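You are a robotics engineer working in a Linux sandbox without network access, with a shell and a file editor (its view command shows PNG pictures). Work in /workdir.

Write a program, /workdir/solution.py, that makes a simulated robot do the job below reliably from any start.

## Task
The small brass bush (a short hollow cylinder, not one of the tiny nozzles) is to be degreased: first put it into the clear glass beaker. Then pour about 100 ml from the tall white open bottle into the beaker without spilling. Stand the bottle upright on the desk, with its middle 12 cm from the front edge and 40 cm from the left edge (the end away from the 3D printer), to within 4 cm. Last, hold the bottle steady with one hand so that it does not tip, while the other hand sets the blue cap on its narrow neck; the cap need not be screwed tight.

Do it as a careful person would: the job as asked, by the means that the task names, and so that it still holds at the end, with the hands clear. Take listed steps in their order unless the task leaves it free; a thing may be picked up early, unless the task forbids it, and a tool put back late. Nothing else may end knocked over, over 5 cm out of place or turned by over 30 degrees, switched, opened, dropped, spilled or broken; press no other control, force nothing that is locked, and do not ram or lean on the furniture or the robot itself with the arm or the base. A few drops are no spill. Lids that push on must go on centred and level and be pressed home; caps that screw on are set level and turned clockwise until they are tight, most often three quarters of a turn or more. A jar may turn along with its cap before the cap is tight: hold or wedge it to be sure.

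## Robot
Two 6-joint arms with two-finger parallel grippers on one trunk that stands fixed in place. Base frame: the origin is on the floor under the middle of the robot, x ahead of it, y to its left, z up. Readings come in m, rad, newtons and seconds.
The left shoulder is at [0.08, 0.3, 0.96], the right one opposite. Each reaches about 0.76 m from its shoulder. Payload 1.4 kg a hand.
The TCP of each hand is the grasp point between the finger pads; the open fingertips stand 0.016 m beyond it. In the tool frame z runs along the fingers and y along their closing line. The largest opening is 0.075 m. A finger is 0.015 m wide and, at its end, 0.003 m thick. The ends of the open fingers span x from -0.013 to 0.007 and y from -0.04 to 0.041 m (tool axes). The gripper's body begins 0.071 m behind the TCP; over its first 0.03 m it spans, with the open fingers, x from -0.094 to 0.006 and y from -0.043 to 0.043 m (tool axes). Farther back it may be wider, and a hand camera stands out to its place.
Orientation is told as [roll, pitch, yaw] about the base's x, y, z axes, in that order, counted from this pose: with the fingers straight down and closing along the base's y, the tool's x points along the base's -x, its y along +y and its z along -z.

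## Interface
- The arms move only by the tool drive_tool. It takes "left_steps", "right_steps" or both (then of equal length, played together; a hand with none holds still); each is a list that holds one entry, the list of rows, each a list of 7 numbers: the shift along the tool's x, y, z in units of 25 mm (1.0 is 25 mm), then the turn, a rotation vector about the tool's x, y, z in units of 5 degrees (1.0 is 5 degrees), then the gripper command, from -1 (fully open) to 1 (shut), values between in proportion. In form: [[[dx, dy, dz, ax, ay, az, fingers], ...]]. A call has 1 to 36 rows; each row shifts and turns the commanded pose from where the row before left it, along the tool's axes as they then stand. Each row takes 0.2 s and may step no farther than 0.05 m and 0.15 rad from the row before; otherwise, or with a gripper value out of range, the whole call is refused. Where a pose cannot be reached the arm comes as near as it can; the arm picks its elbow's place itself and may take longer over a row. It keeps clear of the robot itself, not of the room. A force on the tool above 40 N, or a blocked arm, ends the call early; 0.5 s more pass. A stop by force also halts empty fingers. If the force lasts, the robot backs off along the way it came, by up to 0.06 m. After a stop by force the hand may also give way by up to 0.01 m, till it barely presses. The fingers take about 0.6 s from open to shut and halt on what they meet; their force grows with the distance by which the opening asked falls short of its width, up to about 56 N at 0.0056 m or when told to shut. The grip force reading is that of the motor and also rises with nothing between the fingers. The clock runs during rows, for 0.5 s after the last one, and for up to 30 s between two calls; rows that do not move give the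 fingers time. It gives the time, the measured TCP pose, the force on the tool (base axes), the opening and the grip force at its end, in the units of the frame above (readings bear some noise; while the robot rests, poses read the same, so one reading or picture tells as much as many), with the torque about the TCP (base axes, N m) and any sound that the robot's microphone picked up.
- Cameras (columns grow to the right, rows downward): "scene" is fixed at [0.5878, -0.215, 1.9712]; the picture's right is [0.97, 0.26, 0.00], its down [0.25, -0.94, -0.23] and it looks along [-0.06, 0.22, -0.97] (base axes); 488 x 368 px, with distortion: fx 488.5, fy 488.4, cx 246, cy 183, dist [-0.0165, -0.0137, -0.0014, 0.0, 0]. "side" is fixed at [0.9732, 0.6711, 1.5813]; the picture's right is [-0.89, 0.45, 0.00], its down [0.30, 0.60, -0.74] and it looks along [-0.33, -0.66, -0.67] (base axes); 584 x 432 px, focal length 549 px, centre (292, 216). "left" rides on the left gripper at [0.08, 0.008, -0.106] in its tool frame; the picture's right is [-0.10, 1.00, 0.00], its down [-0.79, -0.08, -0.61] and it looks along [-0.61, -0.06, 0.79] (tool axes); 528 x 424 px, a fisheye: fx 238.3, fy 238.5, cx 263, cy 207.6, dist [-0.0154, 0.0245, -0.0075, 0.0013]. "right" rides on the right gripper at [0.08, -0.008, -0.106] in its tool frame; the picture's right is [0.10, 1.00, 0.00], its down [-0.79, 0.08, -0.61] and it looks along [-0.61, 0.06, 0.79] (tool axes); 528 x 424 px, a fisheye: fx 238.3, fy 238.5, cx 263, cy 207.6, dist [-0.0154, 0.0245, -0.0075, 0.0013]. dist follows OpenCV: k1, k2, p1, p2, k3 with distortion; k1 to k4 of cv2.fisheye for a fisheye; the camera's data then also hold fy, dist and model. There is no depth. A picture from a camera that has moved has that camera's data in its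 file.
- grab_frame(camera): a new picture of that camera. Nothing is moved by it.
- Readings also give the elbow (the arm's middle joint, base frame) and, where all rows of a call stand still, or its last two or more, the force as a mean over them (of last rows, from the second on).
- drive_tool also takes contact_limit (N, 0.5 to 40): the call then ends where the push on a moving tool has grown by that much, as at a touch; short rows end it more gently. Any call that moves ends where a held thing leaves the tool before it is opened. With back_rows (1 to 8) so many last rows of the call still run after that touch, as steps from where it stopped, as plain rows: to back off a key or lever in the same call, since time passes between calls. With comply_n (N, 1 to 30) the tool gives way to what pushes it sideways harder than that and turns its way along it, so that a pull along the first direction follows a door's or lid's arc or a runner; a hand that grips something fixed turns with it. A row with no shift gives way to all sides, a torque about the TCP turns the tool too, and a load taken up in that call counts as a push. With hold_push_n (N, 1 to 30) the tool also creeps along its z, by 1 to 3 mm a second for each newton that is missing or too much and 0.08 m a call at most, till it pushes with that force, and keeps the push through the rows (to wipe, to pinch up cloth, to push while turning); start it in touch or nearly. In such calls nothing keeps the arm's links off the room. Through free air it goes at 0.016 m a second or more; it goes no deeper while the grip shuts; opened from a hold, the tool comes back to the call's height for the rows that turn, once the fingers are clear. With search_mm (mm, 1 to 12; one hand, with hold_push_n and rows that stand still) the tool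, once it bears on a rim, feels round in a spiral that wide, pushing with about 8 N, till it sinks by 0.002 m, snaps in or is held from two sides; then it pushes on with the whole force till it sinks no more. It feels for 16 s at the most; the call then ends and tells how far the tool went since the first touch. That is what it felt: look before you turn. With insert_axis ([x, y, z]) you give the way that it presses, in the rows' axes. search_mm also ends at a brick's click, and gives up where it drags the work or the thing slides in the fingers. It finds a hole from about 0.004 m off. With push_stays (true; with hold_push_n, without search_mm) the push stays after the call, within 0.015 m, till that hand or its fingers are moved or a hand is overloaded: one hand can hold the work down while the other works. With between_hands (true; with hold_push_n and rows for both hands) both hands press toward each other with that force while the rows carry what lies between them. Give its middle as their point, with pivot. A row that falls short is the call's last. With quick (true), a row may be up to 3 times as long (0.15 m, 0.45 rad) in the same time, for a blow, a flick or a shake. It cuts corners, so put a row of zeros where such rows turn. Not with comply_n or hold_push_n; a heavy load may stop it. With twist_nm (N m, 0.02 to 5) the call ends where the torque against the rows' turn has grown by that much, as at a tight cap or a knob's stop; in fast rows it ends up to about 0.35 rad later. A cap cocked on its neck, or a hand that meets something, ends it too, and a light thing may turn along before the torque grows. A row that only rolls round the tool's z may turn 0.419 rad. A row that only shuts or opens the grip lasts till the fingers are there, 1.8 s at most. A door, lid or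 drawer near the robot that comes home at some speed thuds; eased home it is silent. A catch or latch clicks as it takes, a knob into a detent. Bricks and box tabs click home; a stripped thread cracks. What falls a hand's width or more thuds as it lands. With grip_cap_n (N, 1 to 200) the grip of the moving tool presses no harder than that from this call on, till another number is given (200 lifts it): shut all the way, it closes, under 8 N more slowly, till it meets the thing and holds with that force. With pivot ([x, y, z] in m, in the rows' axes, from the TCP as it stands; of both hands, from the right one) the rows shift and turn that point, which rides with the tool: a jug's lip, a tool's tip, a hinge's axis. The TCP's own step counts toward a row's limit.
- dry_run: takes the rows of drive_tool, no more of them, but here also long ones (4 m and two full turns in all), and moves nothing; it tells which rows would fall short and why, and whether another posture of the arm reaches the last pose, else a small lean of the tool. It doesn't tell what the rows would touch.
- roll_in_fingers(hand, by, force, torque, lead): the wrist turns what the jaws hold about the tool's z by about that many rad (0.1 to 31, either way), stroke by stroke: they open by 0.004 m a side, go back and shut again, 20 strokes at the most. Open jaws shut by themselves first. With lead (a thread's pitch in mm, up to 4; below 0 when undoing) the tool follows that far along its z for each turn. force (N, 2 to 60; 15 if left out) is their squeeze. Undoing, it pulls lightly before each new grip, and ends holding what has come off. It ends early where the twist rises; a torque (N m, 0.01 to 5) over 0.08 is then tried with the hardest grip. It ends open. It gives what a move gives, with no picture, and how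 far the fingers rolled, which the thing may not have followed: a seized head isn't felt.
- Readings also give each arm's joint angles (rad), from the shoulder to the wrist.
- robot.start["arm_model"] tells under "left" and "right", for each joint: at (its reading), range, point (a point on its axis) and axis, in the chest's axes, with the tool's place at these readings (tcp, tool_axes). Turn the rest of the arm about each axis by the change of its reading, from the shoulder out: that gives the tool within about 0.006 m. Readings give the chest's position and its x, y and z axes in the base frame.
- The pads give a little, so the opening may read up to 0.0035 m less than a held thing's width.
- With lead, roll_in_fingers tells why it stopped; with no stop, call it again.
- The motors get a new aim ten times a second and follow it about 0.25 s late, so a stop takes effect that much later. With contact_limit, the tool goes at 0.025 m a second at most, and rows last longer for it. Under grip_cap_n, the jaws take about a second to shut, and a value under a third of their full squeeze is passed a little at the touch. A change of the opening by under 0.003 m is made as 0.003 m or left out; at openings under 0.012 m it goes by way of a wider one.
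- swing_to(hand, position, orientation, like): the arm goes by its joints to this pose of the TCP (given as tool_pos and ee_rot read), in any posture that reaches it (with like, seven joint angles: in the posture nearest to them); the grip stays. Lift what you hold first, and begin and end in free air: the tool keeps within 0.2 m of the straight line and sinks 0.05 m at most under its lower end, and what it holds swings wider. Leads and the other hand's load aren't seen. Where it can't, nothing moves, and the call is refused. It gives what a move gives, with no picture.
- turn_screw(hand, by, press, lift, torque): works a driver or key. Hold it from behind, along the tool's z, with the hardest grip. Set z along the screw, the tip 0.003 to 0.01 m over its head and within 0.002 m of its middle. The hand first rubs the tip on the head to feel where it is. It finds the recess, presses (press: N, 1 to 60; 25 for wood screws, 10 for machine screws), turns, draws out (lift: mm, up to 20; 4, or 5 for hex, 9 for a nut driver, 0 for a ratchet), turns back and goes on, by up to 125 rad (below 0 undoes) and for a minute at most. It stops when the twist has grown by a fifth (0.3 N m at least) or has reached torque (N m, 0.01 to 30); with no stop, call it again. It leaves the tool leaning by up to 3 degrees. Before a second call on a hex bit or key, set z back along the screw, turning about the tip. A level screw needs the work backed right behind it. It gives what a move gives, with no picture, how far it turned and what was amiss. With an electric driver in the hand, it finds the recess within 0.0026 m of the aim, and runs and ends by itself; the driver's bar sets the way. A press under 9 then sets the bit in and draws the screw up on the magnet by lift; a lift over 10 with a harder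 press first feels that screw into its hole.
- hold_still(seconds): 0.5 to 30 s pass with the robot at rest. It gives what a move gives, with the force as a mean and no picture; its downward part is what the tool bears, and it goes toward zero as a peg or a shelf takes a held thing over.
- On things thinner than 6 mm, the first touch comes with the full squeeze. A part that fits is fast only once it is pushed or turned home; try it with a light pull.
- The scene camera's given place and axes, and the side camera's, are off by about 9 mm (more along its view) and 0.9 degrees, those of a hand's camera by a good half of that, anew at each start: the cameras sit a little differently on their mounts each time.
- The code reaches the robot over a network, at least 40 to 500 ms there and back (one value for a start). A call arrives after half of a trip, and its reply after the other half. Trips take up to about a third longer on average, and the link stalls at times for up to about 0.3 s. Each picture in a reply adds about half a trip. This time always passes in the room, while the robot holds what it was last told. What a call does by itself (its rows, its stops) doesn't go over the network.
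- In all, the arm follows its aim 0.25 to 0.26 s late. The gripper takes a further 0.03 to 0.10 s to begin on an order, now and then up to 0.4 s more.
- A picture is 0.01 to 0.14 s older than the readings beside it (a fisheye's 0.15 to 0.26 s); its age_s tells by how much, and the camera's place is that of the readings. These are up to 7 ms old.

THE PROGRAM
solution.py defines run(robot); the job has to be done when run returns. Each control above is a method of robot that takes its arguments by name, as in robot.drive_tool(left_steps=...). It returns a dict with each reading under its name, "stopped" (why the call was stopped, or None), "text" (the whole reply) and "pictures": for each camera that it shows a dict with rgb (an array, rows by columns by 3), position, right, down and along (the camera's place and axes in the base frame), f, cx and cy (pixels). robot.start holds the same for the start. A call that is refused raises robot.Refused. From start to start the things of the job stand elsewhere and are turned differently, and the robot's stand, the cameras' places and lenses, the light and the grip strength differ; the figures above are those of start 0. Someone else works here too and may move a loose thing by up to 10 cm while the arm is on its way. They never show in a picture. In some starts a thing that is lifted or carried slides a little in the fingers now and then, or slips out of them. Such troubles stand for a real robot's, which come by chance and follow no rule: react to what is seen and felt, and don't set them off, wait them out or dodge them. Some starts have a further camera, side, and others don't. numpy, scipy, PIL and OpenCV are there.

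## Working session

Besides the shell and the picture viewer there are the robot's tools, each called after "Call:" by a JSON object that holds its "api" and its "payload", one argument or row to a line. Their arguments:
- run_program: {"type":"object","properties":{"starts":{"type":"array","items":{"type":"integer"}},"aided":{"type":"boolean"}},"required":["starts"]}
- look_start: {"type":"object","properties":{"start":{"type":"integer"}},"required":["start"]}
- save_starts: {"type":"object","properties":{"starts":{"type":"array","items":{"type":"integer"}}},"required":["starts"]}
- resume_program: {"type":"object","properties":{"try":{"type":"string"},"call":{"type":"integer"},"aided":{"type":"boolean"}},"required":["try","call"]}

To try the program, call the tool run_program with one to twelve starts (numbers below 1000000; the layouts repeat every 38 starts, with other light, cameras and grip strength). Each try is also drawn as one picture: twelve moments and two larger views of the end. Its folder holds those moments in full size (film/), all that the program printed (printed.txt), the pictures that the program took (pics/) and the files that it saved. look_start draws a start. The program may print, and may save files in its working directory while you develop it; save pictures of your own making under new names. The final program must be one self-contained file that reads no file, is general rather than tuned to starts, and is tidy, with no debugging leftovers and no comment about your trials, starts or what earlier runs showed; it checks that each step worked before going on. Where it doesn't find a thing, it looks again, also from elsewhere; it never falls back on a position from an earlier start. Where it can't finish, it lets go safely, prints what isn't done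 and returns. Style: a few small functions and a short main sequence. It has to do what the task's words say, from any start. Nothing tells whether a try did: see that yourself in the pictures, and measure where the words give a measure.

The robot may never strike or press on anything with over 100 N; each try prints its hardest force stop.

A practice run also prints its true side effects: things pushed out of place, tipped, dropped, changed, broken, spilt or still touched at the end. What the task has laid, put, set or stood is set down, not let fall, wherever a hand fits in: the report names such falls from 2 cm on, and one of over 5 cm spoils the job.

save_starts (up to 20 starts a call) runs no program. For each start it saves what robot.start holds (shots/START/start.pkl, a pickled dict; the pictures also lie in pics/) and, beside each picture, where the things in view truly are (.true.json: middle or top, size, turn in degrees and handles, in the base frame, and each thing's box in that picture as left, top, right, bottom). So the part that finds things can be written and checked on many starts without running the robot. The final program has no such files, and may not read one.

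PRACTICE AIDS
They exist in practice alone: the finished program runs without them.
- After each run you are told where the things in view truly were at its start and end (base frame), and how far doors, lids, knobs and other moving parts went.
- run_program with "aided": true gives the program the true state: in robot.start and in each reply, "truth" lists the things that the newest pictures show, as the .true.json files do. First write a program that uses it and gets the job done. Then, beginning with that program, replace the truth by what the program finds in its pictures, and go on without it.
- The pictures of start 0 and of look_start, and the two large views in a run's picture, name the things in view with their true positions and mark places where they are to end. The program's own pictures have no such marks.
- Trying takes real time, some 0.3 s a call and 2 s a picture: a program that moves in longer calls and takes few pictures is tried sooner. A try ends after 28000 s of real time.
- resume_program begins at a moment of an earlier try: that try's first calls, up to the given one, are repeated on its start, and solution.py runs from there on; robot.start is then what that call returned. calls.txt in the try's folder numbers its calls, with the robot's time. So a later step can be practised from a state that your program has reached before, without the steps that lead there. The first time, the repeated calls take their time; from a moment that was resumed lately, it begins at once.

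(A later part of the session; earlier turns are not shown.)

```bash
cd /workdir && cat dev/src/30_scene* dev/src/40_steps*
```

```text
# ---------------------------------------------------------------- the desk

WORK_AREA = np.array([[0.15, -0.36], [0.9, 0.36]])
DESK_MIDDLE = np.array([0.17, -0.3, 0.0])           # from the desk's front left corner


def on_desk(point):
    return np.array([point[0], point[1], DESK_HEIGHT])


def edge_contrast(views, axis, level, span, outward):
    """How clearly, in the best view, the dark desk ends along each line at which coordinate axis has a level."""
    points = np.zeros((len(level), 40, 3)) + DESK_HEIGHT * Z
    points[..., axis], points[..., 1 - axis] = level[:, None], np.linspace(*span, 40)
    best = 0
    for view in views:
        inner, outer = (view.project(points + side * outward * np.eye(3)[axis]) for side in (-0.006, 0.006))
        above = (level - place(view.camera)[axis]) * outward > 0
        weight = sample(view.free, inner) * sample(view.free, outer) * above[:, None]
        shade = view.logs.mean(-1)
        best = np.maximum(best, weight * np.clip(2 * (sample(shade, outer) - sample(shade, inner)), 0, 1))
    return best


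def find_corner(views):
    """The desk's front left corner; or None."""
    fronts = np.arange(0.05, 0.6, 0.002)
    depthwise = (edge_contrast(views, 0, fronts, (-0.15, 0.2), -1).mean(-1)
                 + edge_contrast(views, 0, fronts + DESK_DEPTH, (-0.05, 0.2), 1).mean(-1))
    front = fronts[depthwise > 0.9 * depthwise.max()].mean()
    lefts = np.arange(0.1, 0.55, 0.002)
    unbroken = np.quantile(edge_contrast(views, 1, lefts, (front + 0.05, front + DESK_DEPTH - 0.05), 1), 0.3, axis=-1) > 0.4
    if depthwise.max() < 0.6 or not unbroken.any():
        return None
    return np.array([front, lefts[unbroken & (lefts < lefts[unbroken][0] + 0.02)].mean(), DESK_HEIGHT])


class Scene:
    """Where the things stand, and the views that tell so."""

    def __init__(self, arms):
        self.arms, self.views, self.sightings = arms, [], []
        self.spots, self.corner, self.setbacks = {}, None, 0
        self.loose = [BOTTLE, CAP, BUSH, BEAKER]        # the things that are either on the desk or in a hand

    def refit(self, scales=(1,)):
        calibrate(self.arms, self.views, self.sightings, scales)

    def sight(self, view, thing, spot, slack=0.004):
        """Enters the thing's outline in this view as evidence, if it shows well at that spot."""
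        pose, (seen,), share = measure([view], thing, shift(spot), slack)
        if share > 0.4:
            self.sightings.append((view, spot, seen))
        return place(pose) if share > 0.4 else None

    def first_fit(self):
        """Calibrates from scratch by the two things that a single picture shows for sure."""
        self.sightings = []
        self.refit((8, 4, 2, 1))
        for thing in (CAP, BOTTLE):
            finds = []
            for view in self.views:
                foot, score = search([view], thing, *WORK_AREA, width=3.5)
                pose, (seen,), share = measure([view], thing, shift(foot), 0.02, spans=(8, 5, 3, 2))
                if score > 0.5 and share > 0.5:
                    finds.append((view, place(pose), seen))
            if finds:
                spot = on_desk(np.median([foot for _, foot, _ in finds], axis=0))
                self.sightings += [(view, spot, seen) for view, foot, seen in finds if norm(foot - spot) < 0.07]
        self.refit((4, 2, 1))

    def study(self):
        """Finds the desk and the things in all views so far. Tells whether none is missing."""
        self.first_fit()
        self.corner = find_corner(self.views)
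        if self.corner is None:
            return False
        self.spots, self.sightings = {}, []
        for thing in self.loose:
            spot, score = search(self.views, thing, *self.desk_area(), taken=self.taken(thing))
            DBG(thing.name, round(score, 2), end=' ')
            if score > 0.35:
                self.spots[thing] = spot
                for view in self.views:
                    self.sight(view, thing, spot)
        self.refit()
        return len(self.spots) == len(self.loose)

    def desk_area(self):
        return self.corner[:2] + [0, -0.66], self.corner[:2] + [DESK_DEPTH, 0]

    def taken(self, but):
        """Where the other things leave no room for this one. The bush has room in the beaker."""
        return [(spot, thing.radius) for thing, spot in self.spots.items()
                if thing is not but and {but, thing} != {BUSH, BEAKER}]

    def space(self, arm, skip=(), more=(), other=None):
        """What the arm must keep clear of. other may give the other arm's joints and hand as they will be."""
        if self.corner is None:
            blocks = [box((0.15, -1, 0), (1, 1, 0.9))]
        else:
            blocks = [*FURNISHINGS + np.r_[self.corner, np.zeros(4)]]
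        for thing, spot in self.spots.items():
            if thing not in skip:
                blocks += [post(*spot[:2], radius, height, spot[2]) for radius, height in thing.profile[1::2]]
        partner = self.partner(arm)
        return Space(arm, [TRUNK, *blocks, *more], arm_balls(partner, *other or (partner.joints, partner.hand)), self.setbacks)

    def partner(self, arm):
        return self.arms[1 - self.arms.index(arm)]

    def holder(self, thing):
        return next((arm for arm in self.arms if arm.load is thing), None)

    def free_arms(self):
        return [arm for arm in self.arms if arm.load is None]

    def travel(self, arm, pose, speed=1.0):
        """Takes the hand to the pose by a clear way."""
        for _ in range(3):
            route = self.space(arm).route(pose, arm.hand)
            if route is None:
                break
            if all(arm.follow(joints, speed) for joints in route if abs(joints - arm.joints).max() > 0.03):
                return arm.settle(pose, 0.004, 3)
        raise Setback(f'the {arm.name} arm finds no clear way')

    def park(self, arm):
        arm.rise()
        self.travel(arm, posture(arm, *PARKED))

    def find(self, view, thing, foot, lead=None):
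        """The thing's foot near the given one, and its trace; or None.

        With lead, a place farther off is taken instead if its match is better by that much.
        """
        if thing is BEAKER and BOTTLE in self.spots:
            view = view.without(self.spots[BOTTLE] + thing_points(BOTTLE))
        eye = on_desk(place(view.camera))
        width = np.clip(0.9 / norm(foot - place(view.camera)), 2, 6)
        near, score = search([view], thing, foot[:2] - 0.012, foot[:2] + 0.012, width)
        places = [(near, score)]
        if lead and score + lead < 1 and sample(view.free, view.project(foot + thing_points(thing))).mean() > 0.3:
            other, rival = search([view], thing, foot[:2] - 0.13, foot[:2] + 0.13, width, [*self.taken(thing), (eye, 0.04)])
            if rival > score + 0.1: DBG('    find', thing.name, round(score, 2), round(rival, 2), (other - foot).round(3))
            if rival > max(score + lead, 0.55):
                places.insert(0, (other, rival))
        for start, score in places:
            pose, (seen,), share = measure([view], thing, shift(start), 0.005, spans=(8, 5, 3, 2))
            self.last = round(score, 2), round(share, 2); DBG(end='')
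            enough = np.interp(score, (0.8, 0.9), (0.42 if lead else 0.25, 0.05))      # a toppled thing has another outline
            if share > enough and max(score, share - 0.25) > (0.35 if norm(place(pose) - foot) < 0.015 else 0.55):
                return place(pose), seen
        return None

    def watch(self, arm, target):
        """Takes a picture and learns from it. Makes sure that the target is where it was."""
        view, expected = arm.look(), self.spots[target].copy()
        for thing, spot in list(self.spots.items()):
            found = self.find(view, thing, spot, 0.2 if thing is target else 0.45)
            if thing is target: DBG('    watch', thing.name, *self.last, found and (1e3 * (found[0] - spot)).round(1))
            if found:
                if norm(found[0] - spot) > (0.02 if thing is target else 0.03):
                    DBG('  MOVED', thing.name, (found[0] - spot).round(3))
                    self.spots[thing] = on_desk(found[0])
                self.sightings.append((view, self.spots[thing], found[1]))
            elif thing is target:
                del self.spots[thing]
        self.views.append(view)
        self.refit()
        if target not in self.spots or norm(self.spots[target] - expected) > 0.015:
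            raise Setback(f'the {target.name} is not where it was')

    def glance(self, arm, thing, foot):
        """The foot of a thing close by, as seen from where the hand is now; None if it is not there."""
        view = arm.look()
        found = self.find(view, thing, foot)
        DBG('    glance', thing.name, *self.last, found and (1e3 * (found[0] - foot)).round(1), 'elbow', np.degrees(arm.joints[2]).round())
        if not found:
            return None
        change, sight = found[0] - foot, unit(foot - place(view.camera))
        change -= 0.7 * (change @ sight) * sight        # a picture tells the bearing better than the range
        return foot + change if norm(change) < 0.012 else None

    def seek(self, thing):
        """Looks all over the desk for a thing that is not where it was."""
        for lookouts in LOOKOUTS:
            for arm in self.arms:
                if arm.load is BOTTLE:
                    continue
                if arm.load is None:
                    arm.open()
                views = []
                for lookout in lookouts:
                    with suppress(Setback):
                        self.travel(arm, posture(arm, *lookout))
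                        views.append(arm.look())
                self.park(arm)
                spot, score = search(views, thing, *self.desk_area(), taken=self.taken(thing)) if views else (None, 0)
                DBG('  seek', thing.name, arm.name, score, spot)
                if score > 0.56:
                    self.spots[thing] = spot
                    return
        raise Trouble(f'the {thing.name} is not found')


# ---------------------------------------------------------------- survey

# Poses of the left hand, mirrored for the right one: x, y, z, and yaw and tilt in degrees.
PARKED = (0.27, 0.33, 1.03, 0, 12)
LOOKOUTS = (((0.28, 0.17, 1.0, -18, 10), (0.42, 0.02, 1.0, -12, 20), (0.52, 0.12, 1.0, -62, 30)),
            ((0.4, 0.2, 1.0, -35, 20), (0.54, 0.1, 0.99, -5, 38), (0.42, -0.03, 0.98, -35, 30)))


def posture(arm, x, y, z, yaw, tilt):
    return shift([x, y * arm.side, z]) @ pointing(radians(yaw) * arm.side, radians(tilt))


def sight_fingertips(scene, arm):
    """Holds the fingers up against the wall, open and shut, to learn how the camera sits."""
    for across in (0.08, 0.02, 0.14):
        arm.follow(arm.joints_for(posture(arm, 0.48, across * arm.side, 0.99, -5, 50)))
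        for width in (0, FULL_OPENING):
            arm.open(width)
            view = arm.look()
            arm.tips += fingertips(view)
        scene.views.append(view)
        if len(arm.tips) >= 3:
            break


def survey(scene):
    """Looks over the desk with both hands, from more places if need be, until all things are found."""
    for arm in scene.arms:
        arm.glide(posture(arm, *PARKED), speed=1.0)
    for lookouts in LOOKOUTS:
        for arm in scene.arms:
            for lookout in lookouts:
                arm.follow(arm.joints_for(posture(arm, *lookout)))
                scene.views.append(arm.look())
            if not arm.tips:
                sight_fingertips(scene, arm)
            arm.follow(arm.joints_for(posture(arm, *PARKED)))
        if scene.study():
            return
    raise Trouble('not all things are found')


# ---------------------------------------------------------------- picking up

PAD = np.array([-0.003, 0.0, 0.009])       # where the fingertips bear on a small thing


def pinches(arm, thing, spot, opening, tilts, rolls):
    """What speaks against each way to just above a fingertip grasp of a small thing; and the ways, from its foot."""
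    yaw, tilt, roll, back, short = grid(radians(np.arange(-80, 81, 10)), radians(tilts), radians(rolls),
                                        (0, 0.03, 0.055), (0, 0.003, 0.005))
    beyond = 0.005 * (roll != 0) + 0.003 * (arm.misses % 3) - short     # rolled fingers squeeze out what they barely reach
    edge = shift(FINGERTIP[0] * X)
    grasps = (turn(Z, yaw + arm.azimuth(spot)) @ shift(np.outer(beyond, X)) @ pointing(0, tilt) @ shift(-PAD)
              @ edge @ turn(Z, roll) @ inv(edge))
    shut, wide = (carry(grasps, FINGERTIP + np.outer([half, -half - 0.003], Y))[..., 2].min(-1)
                  for half in (thing.radius - 0.0015, opening / 2 + 0.0015))
    camera = place(grasps @ arm.mount)[:, 2] - CAMERA_RADIUS
    overlap = thing.height - 2 * thing.radius * np.tan(np.arcsin(abs(grasps[:, 2, 1]))) - np.maximum(0.3 * (shut - wide), shut - camera)
    away = 0.055 * Z + back[:, None] * unit(arm.base - spot)
    ways = shift(away[:, None] * [[1], [0.35], [0]] + (0.003 - np.minimum(wide, camera))[:, None, None] * Z) @ grasps[:, None]
    faults = (np.exp(1 - overlap / 0.003) + 2.5 * roll ** 4 + 25000 * short ** 2 + 0.01 * (abs(yaw) + abs(tilt - 0.5)) + 0.2 * back
              + 0.5 * risk(arm.room(shift(spot) @ ways[:, 1])))
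    keep = faults < 2
    return faults[keep], ways[keep]


def close_in(scene, arm, thing, way):
    """Takes the hand along a way that is given from the thing's foot, by sight. Gives that foot."""
    scene.travel(arm, shift(scene.spots[thing]) @ way[0])
    scene.watch(arm, thing)
    foot = scene.spots[thing]
    arm.settle(shift(foot) @ way[0])
    for pose in way[1:]:
        foot = scene.glance(arm, thing, foot)
        if foot is None or not arm.glide(shift(foot) @ pose, 0.015):
            arm.glide(shift(scene.spots[thing]) @ way[0])
            raise Setback(f'the {thing.name} is not reached')
        arm.settle(shift(foot) @ pose, 0.0015, 4)
        DBG('  at', (1e3 * (place(arm.pose) - place(shift(foot) @ pose))).round(1))
    return foot


def pick_up(scene, thing, plan, force):
    """Grasps and lifts the thing as plan(scene) says, unless it is held already. Gives the arm that holds it."""
    if scene.holder(thing):
        return scene.holder(thing)
    arm, opening, way = plan(scene)
    arm.open(opening)
    foot = close_in(scene, arm, thing, way)
    if thing is not BOTTLE:
        arm.land(shift(foot) @ way[-1])
    DBG('  landed', (1e3 * (place(arm.pose) - place(shift(foot) @ way[-1]))).round(1))
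    arm.squeeze(force)
    arm.load, arm.hold = thing, inv(arm.pose) @ shift(foot)
    DBG('  grasped', arm.opening)
    with suppress(Slip):
        if arm.holds:
            arm.glide(shift(0.04 * Z) @ arm.pose if thing is BOTTLE else shift(foot) @ way[0])
            del scene.spots[thing]
            arm.misses = 0
            return arm
    scene.spots[thing], arm.misses = on_desk(foot), arm.misses + 1
    arm.open(opening)
    arm.glide(shift(foot) @ way[0])
    raise Setback(f'the {thing.name} does not stay in the fingers')


# ---------------------------------------------------------------- the bush

def plan_bush(scene):
    """The arm, the opening and the way to grasp the bush. A rolled hand reaches farther."""
    spot, options = scene.spots[BUSH], []
    for arm in scene.free_arms():
        later = min(plan_drop(scene, arm)[0], 3)
        for opening, tilts, rolls in ((0.04, (0, 15, 30, 40, 45, 48, 50, 52, 54, 56, 58), (0,)),
                                      (0.03, np.arange(52, 63), (-30, -20, 20, 30, 35 * arm.side))):
            faults, ways = pinches(arm, BUSH, spot, opening, tilts, rolls)
            faults += risk(scene.space(arm, [BUSH]).margins(shift(spot) @ ways, Hand(opening)))
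            options.append(best_of(faults + later, ways) + (arm, opening))
            if (faults < 0.2).any():
                break
    fault, way, arm, opening = choose(options, 'the bush is out of reach')
    DBG('  plan_bush', round(fault, 2), arm.name, opening, 'yaw,tilt,roll', np.degrees(Rotation.from_matrix(way[-1][:3, :3]).as_euler('ZYZ') * [1, -1, 1] + [0, np.pi, 0]).round(), 'z', place(way[-1])[2].round(4), 'elbow', np.degrees(arm.joints_for(shift(spot) @ way)[:, 2]).round())
    return arm, opening, way


def plan_drop(scene, arm):
    """What speaks against the way that takes the bush deepest into the beaker; and that way, from the beaker's foot."""
    spot = scene.spots[BEAKER]
    held = PAD if arm.load is None else place(arm.hold @ shift(Z * BUSH.height / 2))
    yaw, tilt, ahead = grid(radians(np.arange(-60, 61, 15)), radians(np.arange(0, 95, 5)), np.arange(-0.016, 0.017, 0.004))
    steep = np.minimum(tilt, radians(40))           # from a flat hand the beaker would be seen before the light wall
    poses, lookouts = (turn(Z, yaw + arm.azimuth(spot)) @ shift(np.outer(ahead - 0.36 * (np.sin(tilt) - np.sin(t)), X))
                       @ pointing(0, t) @ shift(-held) for t in (tilt, steep))
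    fingers = hand_points(0.026, 0.005)
    points = carry(poses, fingers[fingers[:, 2] > -0.035])
    depth = np.where(norm(points[..., :2], axis=-1) > BEAKER.radius - 0.006, points[..., 2], 1).min(-1) - 0.003
    ways = shift(BEAKER.height * Z) @ np.stack([shift(0.04 * Z) @ lookouts, shift(0.03 * Z) @ poses,
                                                shift(np.outer(-depth, Z)) @ poses], 1)
    faults = (risk(scene.space(arm, [BEAKER]).margins(shift(spot) @ ways, Hand(0.026))) + risk(0.02 - abs(ahead)) / 2
              - 20 * depth + 0.01 * abs(yaw))
    i = faults.argmin(); DBG('  plan_drop', faults[i].round(2), np.degrees([yaw[i], tilt[i]]), ahead[i].round(3), 'depth', depth[i].round(3))
    return best_of(faults, ways)


def bush_inside(view, foot):
    """Whether a patch of brass shows on the floor of the beaker."""
    x, y = grid(*[np.linspace(-1, 1, 60) * BEAKER.radius] * 2)
    pixels = view.project(foot + np.c_[x, y, np.full(len(x), 0.012)][np.hypot(x, y) < BEAKER.radius - 0.004])
    shade = sample(view.logs, pixels) @ BUSH.tint
    brass = (shade > np.median(shade) + BUSH.contrast / 2) * sample(view.free, pixels)
    DBG('  bush_inside', brass.mean().round(3))
    return brass.mean() > 0.02


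def drop_bush(scene):
    if BUSH in scene.spots and norm(scene.spots[BUSH] - scene.spots[BEAKER]) < BEAKER.radius:
        del scene.spots[BUSH]
    else:
        arm = pick_up(scene, BUSH, plan_bush, 20)
        fault, way = plan_drop(scene, arm)
        if fault == np.inf:
            set_down(scene, arm, scene.corner + DESK_MIDDLE, 0.12)
            raise Setback('the beaker is out of reach of the hand that holds the bush')
        foot = close_in(scene, arm, BEAKER, way[:2])
        lookout, above, inside = shift(foot) @ way
        arm.glide(inside, 0.015)
        DBG('  inside', (1e3 * place(arm.pose - inside)).round(1))
        arm.open(0.026)
        arm.glide(above, 0.015)
        arm.glide(lookout)
        if not bush_inside(arm.look(), foot):
            raise Setback('the bush is not seen in the beaker')
    scene.loose.remove(BUSH)
```

```bash
cd /workdir && cat dev/src/50_bottle* dev/src/60_cap* dev/src/70_main*
```

```text
# ---------------------------------------------------------------- pouring

GOAL = np.array([0.12, -0.40, 0.0])         # from the desk's front left corner
NECK = BOTTLE.profile[-1][0]
POUR_ANGLES = radians([30, 45, 60, 75, 90, 105])
BEAKER_BORE, BEAKER_FLOOR = 0.0335, 0.004
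WANTED_ML = 100
STEEPEST = 108              # degrees of tipping at which the bottle has run empty


def side_grasps(scene, arm, tilt, height, depth):
    """What speaks against each way to a grasp round the bottle's body; and the ways, from its foot."""
    spot, yaw = scene.spots[BOTTLE], radians(np.arange(-90, 91, 10))
    stops = shift([(-0.09, 0, 0.025), (-0.055, 0, 0.003), (depth, 0, 0)])
    ways = shift(height * Z) @ turn(Z, yaw + arm.azimuth(spot))[:, None] @ stops @ pointing(0, radians(tilt))
    space = scene.space(arm, [BOTTLE], [post(*spot[:2], NECK - 0.005, BOTTLE.height, DESK_HEIGHT)])
    return risk(space.margins(shift(spot) @ ways, Hand())) + 0.01 * abs(yaw), ways


def tipped(mouth, spin, angle):
    """The bottle's pose when it is tipped by angle along the x of a pose over the beaker's rim."""
    back = np.interp(angle, radians([0, 45, 75]), (0.075, 0.016, 0.012))
    above = np.interp(angle, radians([0, 45, 60, 80]), (0.09, 0.066, 0.052, 0.034))
    lip = shift(np.stack([-back, 0 * back, above], -1))
    return mouth @ lip @ turn(Y, angle) @ shift([-NECK, 0, -BOTTLE.height]) @ turn(Z, spin)


def plan_pour(scene, arm, hold):
    """What speaks against the best way to pour; its mouth, from the beaker's foot, and its spin."""
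    spot = scene.spots[BEAKER]
    heading, twist, lift, short = grid(radians(np.arange(-120, 121, 10)), radians(np.arange(-90, 91, 10)),
                                       (0, 0.012), (0, 0.011, 0.02))
    offset = np.outer(BEAKER.height + lift, Z) + np.outer(short, unit((arm.base - spot) * [1, 1, 0]))
    mouth, spin = shift(offset) @ turn(Z, heading + arm.azimuth(spot)), twist - np.arctan2(*inv(hold)[1::-1, 2])
    ways = shift(spot) @ tipped(mouth[:, None], spin[:, None], POUR_ANGLES) @ inv(hold)
    stream = post(*spot[:2], 0.012, BEAKER.height + 0.03, DESK_HEIGHT)
    faults = risk(scene.space(arm, [BOTTLE], [stream]).margins(ways, Hand(2 * BOTTLE.radius)))
    usable = faults < np.inf
    faults[usable] += risk(scene.space(arm, [BOTTLE, BEAKER]).margins(ways[usable], Hand(2 * BOTTLE.radius, BOTTLE, hold)))
    off_centre = norm(carry(tipped(mouth, spin, np.pi / 2), np.array([[0, 0, BOTTLE.height]]))[:, 0, :2], axis=-1)
    faults += risk(BEAKER_BORE - 0.007 - off_centre) + 3 * lift + 10 * short + 0.1 * (heading * arm.side > 0)
    best = faults.argmin()
    DBG('  plan_pour', faults[best].round(2), np.degrees([heading[best], twist[best]]).round(), lift[best], short[best])
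    return faults[best], mouth[best], spin[best]


def plan_stand(scene, arm, hand, aim, leeway, skip=()):
    """What speaks against the best way to stand a load near the aim, and that way: above, down, away."""
    spin, x, y = grid(radians(np.arange(0, 360, 10)), *[np.linspace(-leeway, leeway, 3 + int(leeway / 0.03))] * 2)
    down = shift(aim + np.outer(x, X) + np.outer(y, Y)) @ turn(Z, spin) @ inv(hand.hold)
    away = 0.02 * Z - 0.085 * unit(down[:, :3, 2] * [1, 1, 0]) if hand.load is BOTTLE else np.tile(0.05 * Z, (len(down), 1))
    ways = np.stack([shift(0.04 * Z) @ down, down, shift(away) @ down], 1)
    space = scene.space(arm, skip)
    faults = (risk(space.margins(ways[:, :2], Hand(FULL_OPENING, hand.load, hand.hold))) + risk(space.margins(ways[:, 2:], Hand()))
              + 0.06 * np.hypot(x, y) / leeway + 0.01 * abs(arm.joints_for(down)[:, 4]))
    for thing in scene.spots.keys() - skip:
        faults += np.exp(-norm(place(down @ hand.hold) - scene.spots[thing], axis=-1) / 0.05)
    return best_of(faults, ways)


def plan_bottle(scene, pouring=True):
    """The arm, the opening and the way to a grasp of the bottle that also serves for pouring and for standing it."""
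    spot, options = scene.spots[BOTTLE], []
    for rank, arm in enumerate(sorted(scene.free_arms(), key=lambda arm: norm(spot - arm.base))):
        for tilt, height in ((75, 0.085), (65, 0.085), (85, 0.1), (55, 0.085)):
            fault, way = best_of(*side_grasps(scene, arm, tilt, height, 0.004))
            if fault < 1 and not any(option[0] < 0.2 for option in options):
                hand = Hand(FULL_OPENING, BOTTLE, inv(way[-1]))
                fault += plan_stand(scene, arm, hand, scene.corner + GOAL, 0.012, [BOTTLE, CAP])[0] + 0.1 * rank
                options.append((fault + (plan_pour(scene, arm, hand.hold)[0] if pouring else 0), arm, FULL_OPENING, way))
                DBG('  plan_bottle', arm.name, tilt, options[-1][0].round(2))
    return choose(options, 'the bottle cannot be handled where things stand')[1:]


def plan_watch(scene, arm, bottles):
    """What speaks against the best pose from which to see the beaker's inside and the bottle at its poses; and that pose."""
    spot, pourer = scene.spots[BEAKER], scene.partner(arm)
    around, away, height, yaw, tilt = grid(radians(np.arange(0, 360, 15)), (0.17, 0.21, 0.25, 0.3, 0.36), (0.17, 0.21),
                                           radians([-45, -30, 30, 45]), radians([10, 25, 40, 55]))
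    eyes = spot + place(turn(Z, around) @ shift(np.outer(away, -X))) + np.outer(height, Z)
    poses = shift(eyes) @ pointing(around + yaw, tilt) @ shift(-place(arm.mount))
    keep = arm.room(poses) > 0.008
    poses, eyes, around, away, height = (a[keep] for a in (poses, eyes, around, away, height))
    view = [view for view in scene.views if view.arm is arm and view.opening > 0.07][-1]
    shown = [sample(view.free, view.pixels(carry(inv(poses @ arm.mount), points))).mean(-1)
             for points in (spot + thing_points(BEAKER) * [1.2, 1.2, 0.7], carry(bottles[3], thing_points(BOTTLE)))]
    pouring = pourer.joints_for(bottles @ inv(pourer.hold))
    hidden = scene.space(arm, other=(pouring, pourer.hand)).sight_gaps(eyes, spot + 0.02 * Z) < 0.026
    space = scene.space(arm, other=(np.r_[np.linspace(pourer.joints, pouring[0], 8), pouring], pourer.hand))
    across = np.cos(around - np.arctan2(*bottles[3, 1::-1, 2]))
    faults = 5 * (1 - shown[0]) + 1 - shown[1] + hidden + away + abs(height / away - 0.7) / 5 + 0.5 * (across - 0.1) ** 2
    best = np.argsort(faults)[:600]
    faults = faults[best] + 3 * risk(space.margins(poses[best, None], Hand()) - 0.005)
    i = best[faults.argmin()]; DBG('  plan_watch', faults.min().round(2), 'around', np.degrees(around[i]).round(), away[i], height[i], 'shown', shown[0][i].round(2), shown[1][i].round(2), hidden[i], across[i].round(2))
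    return best_of(faults, poses[best])


class Gauge:
    """Reads the beaker's filling from how high its far wall has changed, for a camera that stays put."""

    def __init__(self, view, foot):
        self.heights = np.arange(BEAKER_FLOOR - 0.015, 0.075, 0.00025)
        far = np.arctan2(*(foot - place(view.camera))[1::-1]) + radians(np.linspace(-60, 60, 49))
        self.wall = foot + place(turn(Z, far) @ shift(BEAKER_BORE * X)) + self.heights[:, None, None] * Z
        self.surround = foot + thing_points(BEAKER) * np.linspace(1.5, 3, 8)[:, None, None] * [1, 1, 0.2]
        self.empty = self.shades(view)

    def shades(self, view):
        logs = cv2.GaussianBlur(view.logs, (0, 0), 0.7)
        return [sample(logs, view.project(points)) for points in (self.wall, self.surround)]

    def changes(self, view):
        wall, surround = (now - before for now, before in zip(self.shades(view), self.empty))
        return norm(wall - np.median(surround, axis=(0, 1)), axis=-1)

    def read(self, view):
        """Millilitres in the beaker."""
        wet = np.clip(np.quantile(self.changes(view), 0.3, axis=1) / 0.11 - 1, -1, 1)
        level = self.heights[np.cumsum(wet).argmax()] - BEAKER_FLOOR
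        return max(level, 0) * np.pi * BEAKER_BORE ** 2 * 1e6


def sight_load(arm, view):
    """The pose of what the hand holds, which may have slid."""
    expected, spans = arm.pose @ arm.hold, (12, 8, 5, 3, 2)
    if arm.load is CAP:
        fits = [measure([view.whole()], shape, expected, 0.004, 0.2, spans) for shape in (CAP_WALL, CAP)]
    else:
        fits = [measure([view], arm.load, expected, 0.003, 0.05, spans)]
    pose, _, share = max(fits, key=lambda fit: fit[2])
    DBG('    hold', (1e3 * place(inv(arm.pose) @ pose - arm.hold)).round(1), np.degrees(rotation_vector(inv(arm.pose) @ pose @ inv(arm.hold))).round(1), round(share, 2))
    return pose if share > 0.3 else expected


def check_hold(arm):
    view = arm.look()
    arm.hold = inv(arm.pose) @ sight_load(arm, view)


def capacity(angle):
    """The most millilitres that stay in the bottle when it is tipped by so many degrees."""
    x, y, z = grid(*[np.arange(-0.0325, 0.033, 0.001)] * 2, np.arange(0.002, BOTTLE.height, 0.002))
    inside = np.hypot(x, y) < np.interp(z, *np.transpose(BOTTLE.profile)[::-1]) - 0.001
    over_lip = (z - BOTTLE.height) * np.cos(radians(angle)) - (x - NECK) * np.sin(radians(angle))
    return 0.002 * np.clip(0.5 - over_lip[inside] / 0.001, 0, 1).sum()


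def fill(arm, watcher, gauge, tool):
    """Tips the bottle little by little until the beaker holds the wanted amount, and tips it back as it was."""
    angle, poured, content = 55, 0.0, 0.0

    def read(rows):
        """The gauge's reading, or what must have run out of the bottle by now if that is more."""
        nonlocal content
        seen = gauge.read(watcher.look(rows))
        content = 0.0 if seen < 10 else content or seen + capacity(angle)
        if angle > 76: DBG('    seen %.1f least %.1f content %.0f' % (seen, content - capacity(angle), content))
        return max(seen, 0.95 * (content - capacity(angle)))

    for _ in range(3):
        rate, then = 0.0, arm.time
        while poured + 0.9 * rate < WANTED_ML - 1 and angle < STEEPEST:
            angle += np.clip((WANTED_ML + 8 - poured - 2 * rate) / 24, 0, 1.5) if poured > 3 else 2.5
            arm.follow(arm.joints_for(tool(angle)), 0.5)
            before, poured = poured, read(0)
            rate, then = max(poured - before, 0) / (arm.time - then), arm.time
            if angle > 76: DBG('  pour %.1f true %.1f ml %.1f rate %.1f t %.1f' % (angle, np.degrees(np.arccos((arm.pose @ arm.hold)[2, 2])), poured, rate, then), (1e3 * place(arm.pose @ arm.hold @ shift([0, 0, .155]) - tool(angle) @ arm.hold @ shift([0, 0, .155]))).round(1))
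        arm.reach(tool([angle - 6, angle - 12]), 1.0)
        poured = read(5)
        DBG('  poured', poured)
        if poured > 0.9 * WANTED_ML or angle >= STEEPEST:
            break
        angle -= 2
    arm.reach(tool(np.linspace(angle - 12, 55, 4)), 0.6)
    return poured


def pour(scene):
    arm = pick_up(scene, BOTTLE, plan_bottle, 40)
    watcher = scene.partner(arm)
    watcher.open()
    withdraw(scene)
    check_hold(arm)
    _, mouth, spin = choose([plan_pour(scene, arm, arm.hold)], 'the bottle cannot be brought over the beaker')
    bottles = shift(scene.spots[BEAKER]) @ tipped(mouth, spin, POUR_ANGLES)
    scene.travel(watcher, choose([plan_watch(scene, watcher, bottles)], 'there is no place to watch the beaker from')[1])
    scene.watch(watcher, BEAKER)
    foot = scene.spots[BEAKER]

    def tool(angle):
        return shift(foot) @ tipped(mouth, spin, radians(angle)) @ inv(arm.hold)

    scene.travel(arm, tool(30), 0.6)
    arm.reach(tool(np.arange(35, 56, 5)), 0.5)
    check_hold(arm)
    arm.settle(tool(55), 0.003, 3)
    view = watcher.look()
    found = scene.find(view, BEAKER, foot, 0.2)
    DBG('  beaker', *scene.last, found and (1e3 * (found[0] - foot)).round(1))
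    poured = fill(arm, watcher, Gauge(view, found[0]), tool) if found and norm(found[0] - foot) < 0.012 else None
    arm.reach(tool(np.arange(48, -1, -8)), 0.6)
    arm.reach(shift(0.02 * Z) @ tool(0), 0.6)
    if poured is None:
        del scene.spots[BEAKER]
        raise Setback('the beaker is not under the bottle')
    print(f'Poured about {poured:.0f} ml.')
    if poured < 0.65 * WANTED_ML:
        raise Trouble('too little has run into the beaker')


# ---------------------------------------------------------------- setting down

def hold_aside(scene, arm):
    """Takes the upright bottle out of the other arm's way."""
    spin, x, y, z = grid(radians(np.arange(0, 360, 15)), (0.32, 0.38, 0.44, 0.5), (0.2, 0.26, 0.32, 0.38), (0.04, 0.08, 0.12))
    poses = shift(np.c_[x, y * arm.side, z + DESK_HEIGHT]) @ turn(Z, spin) @ inv(arm.hold)
    faults = (risk(scene.space(arm).margins(poses[:, None], arm.hand) - 0.005) + 0.2 * z - 0.5 * y
              + 0.05 * abs(arm.joints_for(poses)[:, 4]))
    i = faults.argmin(); DBG('  aside', faults[i].round(2), x[i], y[i], z[i], np.degrees(arm.joints_for(poses[i])).round())
    scene.travel(arm, choose([best_of(faults, poses)], 'there is no room for the bottle')[1], 0.6)


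def withdraw(scene):
    """Takes the hands out of the way, the higher one first. Shut fingers without a load open."""
    for arm in sorted(scene.arms, key=lambda arm: (arm.load is BOTTLE, -place(arm.pose)[2])):
        if arm.load is None and arm.grip == 1:
            arm.open(arm.opening + 0.03)
        with suppress(Trouble):
            if arm.load is BOTTLE:
                hold_aside(scene, arm)
            else:
                scene.park(arm)


def set_down(scene, arm, aim, leeway):
    """Stands the load on the desk near the aim and lets go of it."""
    thing = arm.load
    _, (above, down, away) = choose([plan_stand(scene, arm, arm.hand, aim, leeway)], f'the {thing.name} cannot be set down')
    scene.travel(arm, above, 0.6)
    upright = shift(on_desk(place(down @ arm.hold))) @ turn(Z, rotation_vector(down @ arm.hold)[2])
    check_hold(arm)
    down = upright @ inv(arm.hold)
    arm.glide(shift(0.01 * Z) @ down, 0.015)
    arm.settle(shift(0.005 * Z) @ down, 0.002, 3)
    DBG('  above', (1e3 * place(arm.pose - down)).round(1))
    arm.land(shift(0.005 * Z) @ down)
    DBG('  down', (1e3 * place(arm.pose - down)).round(1))
    scene.spots[thing] = on_desk(place(arm.pose @ arm.hold))
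    arm.open(arm.opening + 0.02)
    DBG('  opened', (1e3 * place(arm.pose - down)).round(1))
    arm.glide(away, 0.02)


def at_goal(scene):
    return BOTTLE in scene.spots and norm(scene.spots[BOTTLE] - scene.corner - GOAL) < 0.028


def stand_bottle(scene):
    """Stands the bottle at its goal, unless it is there. The cap is taken up first, as it may lie in the way."""
    if at_goal(scene):
        return
    pick_up(scene, CAP, plan_cap, 22)
    withdraw(scene)
    arm = pick_up(scene, BOTTLE, lambda scene: plan_bottle(scene, pouring=False), 40)
    corner = find_corner(scene.views)
    DBG('  corner', scene.corner.round(3), corner)
    if corner is not None and norm(corner - scene.corner) < 0.03:
        scene.corner = corner
    set_down(scene, arm, scene.corner + GOAL, 0.012)
    scene.watch(arm, BOTTLE)
    if not at_goal(scene):
        raise Setback('the bottle does not stand at its place')


# ---------------------------------------------------------------- the cap

SEAT_DEPTH = 0.009          # how far the cap sinks over the neck
CAP_RELEASE = 0.045         # the opening that lets go of it


def on_neck(gap):
    return shift(np.multiply.outer(BOTTLE.height + np.asarray(gap), Z))


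def plan_seat(scene, arm, hold, steadying):
    """What speaks against the best way to bring the cap onto the neck in plain sight, and the cap's spin in it.

    steadying gives the joint angles of the other arm.
    """
    spot, spins = scene.spots[BOTTLE], turn(Z, radians(np.arange(0, 360, 6)))
    ways = shift(spot) @ on_neck([0.025, -SEAT_DEPTH]) @ spins[:, None] @ inv(hold)
    space = scene.space(arm, [BOTTLE], other=(steadying, Hand(2 * BOTTLE.radius, spacing=0.008)))
    sight = space.sight_gaps(place(ways[:, 1] @ arm.mount), spot + 0.135 * Z)
    faults = (risk(space.margins(ways, Hand(CAP_RELEASE, CAP, hold, 0.012))) + np.exp(-sight.clip(0) / 0.012)
              + 0.02 * abs(arm.joints_for(ways[:, 0])[:, 4]))
    return best_of(faults, spins)


def plan_steady(scene, arm, hold):
    """What speaks against the other hand's best grasp of the bottle while this arm brings the cap; and the way to it."""
    holder, best = scene.partner(arm), (np.inf, None)
    for tilt, height in ((85, 0.104), (90, 0.109), (85, 0.097), (90, 0.104), (80, 0.091), (75, 0.083)):
        for fault, way in zip(*side_grasps(scene, holder, tilt, height, -0.005)):
            if fault < min(best[0], 0.7):
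                fault += plan_seat(scene, arm, hold, holder.joints_for(shift(scene.spots[BOTTLE]) @ way[-1]))[0]
                best = (fault, way) if fault < best[0] else best
    DBG('  plan_steady', round(best[0], 2), best[1] is not None and (np.degrees([np.arctan2(best[1][-1][1, 2], best[1][-1][0, 2]), np.arccos(-best[1][-1][2, 2])]).round(), best[1][-1][2, 3].round(3)))
    return best


def plan_cap(scene):
    """The arm, the opening and the way to a grasp of the cap that also serves for setting it on. Flat grasps serve best."""
    spot, later, options = scene.spots[CAP], copy(scene), []
    later.spots = {BEAKER: scene.spots[BEAKER], BOTTLE: scene.corner + GOAL}
    for tilts in ((48,), (53,), (35, 42), (0, 15, 25)):
        for arm in scene.free_arms():
            faults, ways = pinches(arm, CAP, spot, 0.055, tilts, (0,))
            fault, way = best_of(faults + risk(scene.space(arm, [CAP]).margins(shift(spot) @ ways, Hand(0.055))), ways)
            if fault < np.inf:
                options.append((fault + min(plan_steady(later, arm, inv(way[-1]))[0], 1.5), arm, 0.055, way))
                DBG('  plan_cap', round(fault, 2), arm.name, 'tilt', np.degrees(np.arccos(-way[-1][2, 2])).round())
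        if any(option[0] < 0.6 for option in options):
            break
    return choose(options, 'the cap is out of reach')[1:]


def sight_neck(arm, view, bottle):
    """The bottle's pose, as the hand that brings the cap sees it."""
    view = view.without(carry(arm.pose @ arm.hold, thing_points(CAP)), 2)
    for _ in range(2):
        pose, _, share = measure([view], BOTTLE, bottle, (0.004, 0.004, 0.003), 0.005, spans=(10, 6, 3, 2))
        DBG('  neck', (1e3 * place(pose - bottle)).round(1), round(share, 2), 'cap off', (1e3 * (place(arm.pose @ arm.hold) - place(pose @ on_neck(0)))).round(1), 'elbow', np.degrees(arm.joints[2]).round())
        if share > 0.42:
            return pose
        bottle = shift(search([view], BOTTLE, place(bottle)[:2] - 0.025, place(bottle)[:2] + 0.025, 5)[0])
    raise Setback('the neck is not in plain sight')


def seat_cap(arm, foot, spin, start):
    """Lays the cap on the neck, start ahead of its middle, and slides it along the line of sight. Tells whether it sank."""
    bottle = shift(foot)
    forward = unit(place(bottle - arm.pose @ arm.mount) * [1, 1, 0])
    DBG('  forward', forward.round(2))

    def tool(gap, ahead=start):
        return shift(place(bottle @ on_neck(gap)) + ahead * forward) @ spin @ inv(arm.hold)

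    def depth():
        nonlocal bottle
        view = arm.look()
        with suppress(Setback):
            bottle = sight_neck(arm, view, bottle)
        gap = place(sight_load(arm, view) - bottle @ on_neck(0))
        DBG('  gap', (1e3 * gap).round(1))
        return -gap[2]

    arm.glide(tool(0.03))
    check_hold(arm)
    for gap in (0.015, 0.007):
        bottle = sight_neck(arm, arm.look(), bottle)
        arm.settle(tool(gap), 0.001, 4)
    bottle = sight_neck(arm, arm.look(), bottle)
    arm.follow(arm.joints_for(tool(-0.002)), 0.1)
    for ahead in (0, 0, 0.001, 0.002, 0.003, 0.004, 0.005, 0.006):
        if depth() > SEAT_DEPTH / 3:
            break
        arm.press(tool(0, start + ahead), 0.001 if ahead else 0.003)
    for _ in range(3):
        if not SEAT_DEPTH / 3 < depth() < 0.9 * SEAT_DEPTH:
            break
        arm.press(arm.pose, 0.003)
    return depth() > 0.55 * SEAT_DEPTH


def cap_shows(view, cap):
    """Whether the cap shows at about this pose."""
    pose, _, share = measure([view], CAP, cap, 0.004, 0.02, spans=(12, 8, 5, 3, 2))
    DBG('  cap_shows', (1e3 * place(pose - cap)).round(1), round(share, 2))
    return share > 0.3


def set_cap(scene):
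    stand_bottle(scene)
    withdraw(scene)
    arm = scene.holder(CAP)
    if arm and plan_steady(scene, arm, arm.hold)[0] > 1.1:      # a fresh grasp, by either hand, may leave more room
        set_down(scene, arm, scene.corner + DESK_MIDDLE, 0.12)
        withdraw(scene)
    arm = pick_up(scene, CAP, plan_cap, 22)
    withdraw(scene)
    holder = scene.partner(arm)
    _, way = choose([plan_steady(scene, arm, arm.hold)], 'the two hands have no room at the bottle')
    holder.open()
    foot = close_in(scene, holder, BOTTLE, way)
    holder.squeeze(25)
    scene.spots[BOTTLE] = on_desk(place(holder.pose @ inv(way[-1])))      # the hand may have shifted it
    if holder.opening < 1.6 * BOTTLE.radius:
        raise Setback('the bottle is not held')
    _, spin = choose([plan_seat(scene, arm, arm.hold, holder.joints)], 'the two hands have no room at the bottle')
    scene.travel(arm, shift(scene.spots[BOTTLE]) @ on_neck(0.03) @ spin @ inv(arm.hold))
    if not any(seat_cap(arm, scene.spots[BOTTLE], spin, start) for start in (0, -0.006, -0.003)):
        raise Setback('the cap does not sink over the neck')
    cap = arm.pose @ arm.hold
    arm.open(CAP_RELEASE)
    arm.glide(shift(0.035 * Z) @ arm.pose)
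    on_bottle = cap_shows(arm.look(), cap)
    scene.park(arm)
    holder.open()
    holder.glide(shift(foot) @ way[0], 0.02)
    if not (on_bottle or cap_shows(holder.look(), cap)):
        raise Setback('the cap is not seen on the bottle')
    scene.loose.remove(CAP)


# ---------------------------------------------------------------- the job

STEPS = ((drop_bush, 'put the bush into the beaker'), (pour, 'pour 100 ml into the beaker'),
         (stand_bottle, 'stand the bottle at its place'), (set_cap, 'set the cap on the bottle'))


def attempt(scene, step, tries=8):
    """Does a step; after a setback it clears the hands away, finds what is lost and begins the step anew."""
    for setbacks in range(tries):
        scene.setbacks = setbacks
        try:
            withdraw(scene)
            for thing in scene.loose:
                if thing not in scene.spots and not scene.holder(thing):
                    scene.seek(thing)
            return step(scene)
        except (Setback, Slip) as setback:
            print(f'Setback: {setback}.')
            DBG('SETBACK', setback)
            if setbacks == tries - 1:
                raise


def let_go(scene):
    """Sets down whatever is still held and clears the hands away."""
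    for _ in range(3):
        with suppress(Trouble, Slip):
            withdraw(scene)
            for arm in scene.arms:
                if arm.load is not None:
                    set_down(scene, arm, scene.corner + DESK_MIDDLE, 0.12)
                    withdraw(scene)
            return


def run(robot):
    scene = Scene([Arm(robot, 'left'), Arm(robot, 'right')])
    remaining = list(STEPS)
    try:
        survey(scene)
        DBG(scene.corner, [len(a.tips) for a in scene.arms])
        while remaining:
            attempt(scene, remaining[0][0])
            remaining.pop(0)
        print('The job is done.')
    except (Trouble, Slip, robot.Refused) as trouble:
        print(f'Stopped: {trouble}. Not done: ' + '; '.join(words for _, words in remaining) + '.')
        DBG('TROUBLE', trouble)
    let_go(scene)
```

```bash
cd /workdir && python3 dev/final.py /tmp/f.py && awk 'length>120 {print NR": "length": "$0}' /tmp/f.py | head -50; cat dev/ed.py; sed -n 1,60p dev/mock.py | cut -c1-200
```

```text
unused: ['run']
 long calibrate 40
 in plan_bush {'fault'}
 long pour 30
 long seat_cap 32
 in cap_shows {'pose'}
 long set_cap 31
1600 lines; longest 136 ; over 120: 34
182: 124:         return np.array([[(x, sign * y, z) for x, y in ((back, inner(t)), (front, inner(t)), (front, outer), (back, outer))]
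330: 127:     near = np.maximum(strength - 0.7 * strength[rows, peak, None], 0) * (abs(np.arange(strength.shape[1]) - peak[:, None]) < 6)
333: 126:     askew = norm(sample(view.rgb, edge + 2 * along) - sample(view.rgb, edge - 2 * along), axis=-1) / (jump[rows, peak] + 1e-9)
353: 122:     prior = np.r_[np.broadcast_to(slack, 3), lean, lean, 0.25]       # the last is the blur's share in the size, in pixels
397: 124: USUAL_ERRORS = np.r_[radians([0.8, 1.6, 1.8, 4, 2, 4, 0.6, 0.9, 0.7, 0.5, 0.5, 0.5]), 0.004, 0.004, 0.006, 0.04, 0.03, 0.02]
547: 124:             astray = 'out of reach' in reply['text'] or norm(place(tools[-1] - skeleton(self.base, self.joints)[1])) > 0.045
550: 121:             if astray and not reply['stopped']:         # the rows are steps, so the commanded pose has to be known again
553: 133:                                                   orientation=reply[f'{self.name}_ee_rot'], like=reply[f'{self.name}_joint angles']))
562: 124:         aims = solve_joints(self.base, skeleton(self.base, aims)[1], LEAST_BEND).clip(JOINT_LOW - 0.025, JOINT_HIGH + 0.025)
686: 123:     rings = np.concatenate([between(np.array(a), np.array(b), 0.03)[:-1] for a, b in zip(thing.profile, thing.profile[1:])]
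770: 127:             vias = shift(offsets[..., :3] + place(end_poses)) @ turn(Z, offsets[..., 3]) @ shift(-place(end_poses)) @ end_poses
771: 129:             vias = solve_joints(arm.base, skeleton(arm.base, arm.joints_for(vias @ turn(Y, offsets[..., 4])))[1], least_bend=0.5)
776: 126:             ways = np.concatenate([np.linspace(knots[:, i], knots[:, i + 1], n, axis=1) for i, n in enumerate((8, 18, 8))], 1)
821: 124:     unbroken = np.quantile(edge_contrast(views, 1, lefts, (front + 0.05, front + DESK_DEPTH - 0.05), 1), 0.3, axis=-1) > 0.4
895: 127:         return Space(arm, [TRUNK, *blocks, *more], arm_balls(partner, *other or (partner.joints, partner.hand)), self.setbacks)
932: 124:             other, rival = search([view], thing, foot[:2] - 0.13, foot[:2] + 0.13, width, [*self.taken(thing), (eye, 0.04)])
937: 124:             enough = np.interp(score, (0.8, 0.9), (0.42 if lead else 0.25, 0.05))      # a toppled thing has another outline
1040: 123:     beyond = 0.005 * (roll != 0) + 0.003 * (arm.misses % 3) - short     # rolled fingers squeeze out what they barely reach
1047: 136:     overlap = thing.height - 2 * thing.radius * np.tan(np.arcsin(abs(grasps[:, 2, 1]))) - np.maximum(0.3 * (shut - wide), shut - camera)
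1049: 126:     ways = shift(away[:, None] * [[1], [0.35], [0]] + (0.003 - np.minimum(wide, camera))[:, None, None] * Z) @ grasps[:, None]
1050: 131:     faults = (np.exp(1 - overlap / 0.003) + 2.5 * roll ** 4 + 25000 * short ** 2 + 0.01 * (abs(yaw) + abs(tilt - 0.5)) + 0.2 * back
1116: 123:     yaw, tilt, ahead = grid(radians(np.arange(-60, 61, 15)), radians(np.arange(0, 95, 5)), np.arange(-0.016, 0.017, 0.004))
1197: 123:     faults[usable] += risk(scene.space(arm, [BOTTLE, BEAKER]).margins(ways[usable], Hand(2 * BOTTLE.radius, BOTTLE, hold)))
1208: 124:     away = 0.02 * Z - 0.085 * unit(down[:, :3, 2] * [1, 1, 0]) if hand.load is BOTTLE else np.tile(0.05 * Z, (len(down), 1))
1211: 131:     faults = (risk(space.margins(ways[:, :2], Hand(FULL_OPENING, hand.load, hand.hold))) + risk(space.margins(ways[:, 2:], Hand()))
1227: 121:                 options.append((fault + (plan_pour(scene, arm, hand.hold)[0] if pouring else 0), arm, FULL_OPENING, way))
1232: 125:     """What speaks against the best pose from which to see the beaker's inside and the bottle at its poses; and that pose."""
1247: 121:     faults = 5 * (1 - shown[0]) + 1 - shown[1] + hidden + away + abs(height / away - 0.7) / 5 + 0.5 * (across - 0.1) ** 2
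1337: 121:     scene.travel(watcher, choose([plan_watch(scene, watcher, bottles)], 'there is no place to watch the beaker from')[1])
1365: 126:     spin, x, y, z = grid(radians(np.arange(0, 360, 15)), (0.32, 0.38, 0.44, 0.5), (0.2, 0.26, 0.32, 0.38), (0.04, 0.08, 0.12))
1387: 124:     _, (above, down, away) = choose([plan_stand(scene, arm, arm.hand, aim, leeway)], f'the {thing.name} cannot be set down')
1445: 121:     """What speaks against the other hand's best grasp of the bottle while this arm brings the cap; and the way to it."""
1456: 124:     """The arm, the opening and the way to a grasp of the cap that also serves for setting it on. Flat grasps serve best."""
1482: 124:     """Lays the cap on the neck, start ahead of its middle, and slides it along the line of sight. Tells whether it sank."""
G,V,A,P,S,T,B,C,M=['/workdir/dev/src/'+f for f in ('10_geom.py','20_see.py','25_arm.py','28_plan.py','30_scene.py','40_steps.py','50_bottle.py','60_cap.py','70_main.py')]
def sub(path, old, new):
    s=open(path).read(); assert s.count(old)==1, (path, old[:60], s.count(old)); open(path,'w').write(s.replace(old,new))
def cut(path, a, b, new):
    s=open(path).read(); i=s.index(a); j=s.index(b,i) if b else len(s); open(path,'w').write(s[:i]+new+s[j:])
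# python3 dev/mock.py LAYOUT [events..] : runs solution.py on a crude offline robot (logic smoke test)
# events: move:THING:k (at the k-th call with the TCP within 15cm)  slip:THING:k (k-th call while held)  slide:THING:k  miss (first press fails)
from off import *
class Mock:
    Refused=type('Refused',(Exception,),{})
    def __init__(s,n,events):
        st=pickle.load(open(f'shots/{n}/start.pkl','rb')); s.st=st; s.t=0; s.ev=[e.split(':') for e in events]; s.rng=np.random.default_rng(n); s.calls=0; s.pics=0
        s.corner=np.array(truth(n)['black desk top']['top'])+[-.3,.38,0]
        s.P={t:shift(tfoot(n,t)) for t in NAMES}; s.ml=0; s.seated=False; s.count={}
        s.A={h:Arm(type('R',(),{'start':st}),h) for h in('left','right')}; s.cmd={h:a.pose for h,a in s.A.items()}; s.held={h:None for h in s.A}
        s.start={**st,**s.readings()}
    def readings(s):
        r=dict(time=s.t,stopped=None,text='')
        for h,a in s.A.items():
            r[h+'_tool_pos']=place(a.pose).tolist(); r[h+'_ee_rot']=Rotation.from_matrix((a.pose@turn(Y,-np.pi))[:3,:3]).as_euler('xyz').tolist(); r[h+'_grip_width']=a.opening; r[h+'_ft_force']=[0,0,0
        return r
    def fire(s,kind,th):
        for e in s.ev:
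            if e[0]==kind and e[1] in th.name:
                s.count[id(e)]=s.count.get(id(e),0)+1
                if s.count[id(e)]==int(e[2]): print('  EVENT',e,'call',s.calls); return True
    def drop(s,th):
        p=place(s.P[th]); b=place(s.P[BOTTLE]); z=.75
        if th is BUSH and norm((p-place(s.P[BEAKER]))[:2])<.03: z=.754
        if th is CAP and p[2]>.89:
            d=norm((p-b)[:2])
            if d<.0025: p=b; z=.896; s.seated=True
            elif d<.011: z=.905
            else: p=b+unit((p-b)*[1,1,0])*.1
        s.P[th]=shift([p[0],p[1],z])
    def drive_tool(s,left_steps=None,right_steps=None,hold_push_n=None,**k):
        h='left' if left_steps else 'right'; rows=np.array((left_steps or right_steps)[0]); a=s.A[h]; s.calls+=1; stop=None
        assert 1<=len(rows)<=36 and norm(rows[:,:3],axis=1).max()*.025<=.05 and radians(5)*norm(rows[:,3:6],axis=1).max()<=.15 and abs(rows[:,6]).max()<=1, rows
        for r in rows:
            s.cmd[h]=s.cmd[h]@shift(r[:3]*.025)@turn(r[3:6]*radians(5)); s.move(h); s.t+=.2
            if s.held[h]: s.P[s.held[h][0]]=a.pose@s.held[h][1]
            s.flow(.2)
        s.t+=.6; s.flow(.6); ask=(1-rows[-1,6])/2*.075
        if s.held[h]:
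            th=s.held[h][0]
            if s.fire('slide',th): s.held[h]=(th,shift([.003,0,.004])@turn(Y,.08)@s.held[h][1])
            if ask>2*th.radius or s.fire('slip',th): s.held[h]=None; s.drop(th); a.opening=ask; stop=None if ask>.005 else 'slip'
        else:
            was,a.opening=a.opening,ask
            for th in (BUSH,CAP,BOTTLE):
                q=carry(inv(s.P[th])@a.pose,np.array([[0,0,.007]]))[0]
                if ask<2*th.radius<was and norm(q)<.12: print("  grip",th.name,q*1e3)
                if ask<2*th.radius<was and norm(q[:2])<th.radius+.005 and -.002<q[2]<th.height+.007: s.held[h]=(th,inv(a.pose)@s.P[th]); a.opening=2*th.radius-.001
        for th in NAMES:
            if all(not x or x[0] is not th for x in s.held.values()) and norm(place(a.pose-s.P[th]))<.2 and s.fire('move',th):
                for _ in range(200):
                    d=place(turn(Z,s.rng.uniform(0,6.3))@shift(X*s.rng.uniform(.04,.1))); p=place(s.P[th])+d
                    if all(norm((p-place(q))[:2])>t.radius+th.radius+.02 for t,q in s.P.items() if t is not th) and p[0]>s.corner[0]+.05 and norm(p-place(a.pose))>.1 and min(norm((p-b.base)[:2]) for b
                if th is BEAKER and s.P[BUSH][2,3]>.753: s.P[BUSH]=shift(d)@s.P[BUSH]
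                s.P[th]=shift(p); print('   moved by',d*1e3)
        return {**s.readings(),'stopped':stop}
    def move(s,h):
        a=s.A[h]; th=s.held[h] and s.held[h][0]; c=solve_joints(a.base,s.cmd[h])+SAG*(th is BOTTLE)*.9
        if not hasattr(a,'pl'): a.pl=PLAY*s.rng.uniform(.7,1.3,6); a.free=a.joints; a.inside=False
        a.free=a.joints=a.free.clip(c-a.pl,c+a.pl); p=a.pose
```

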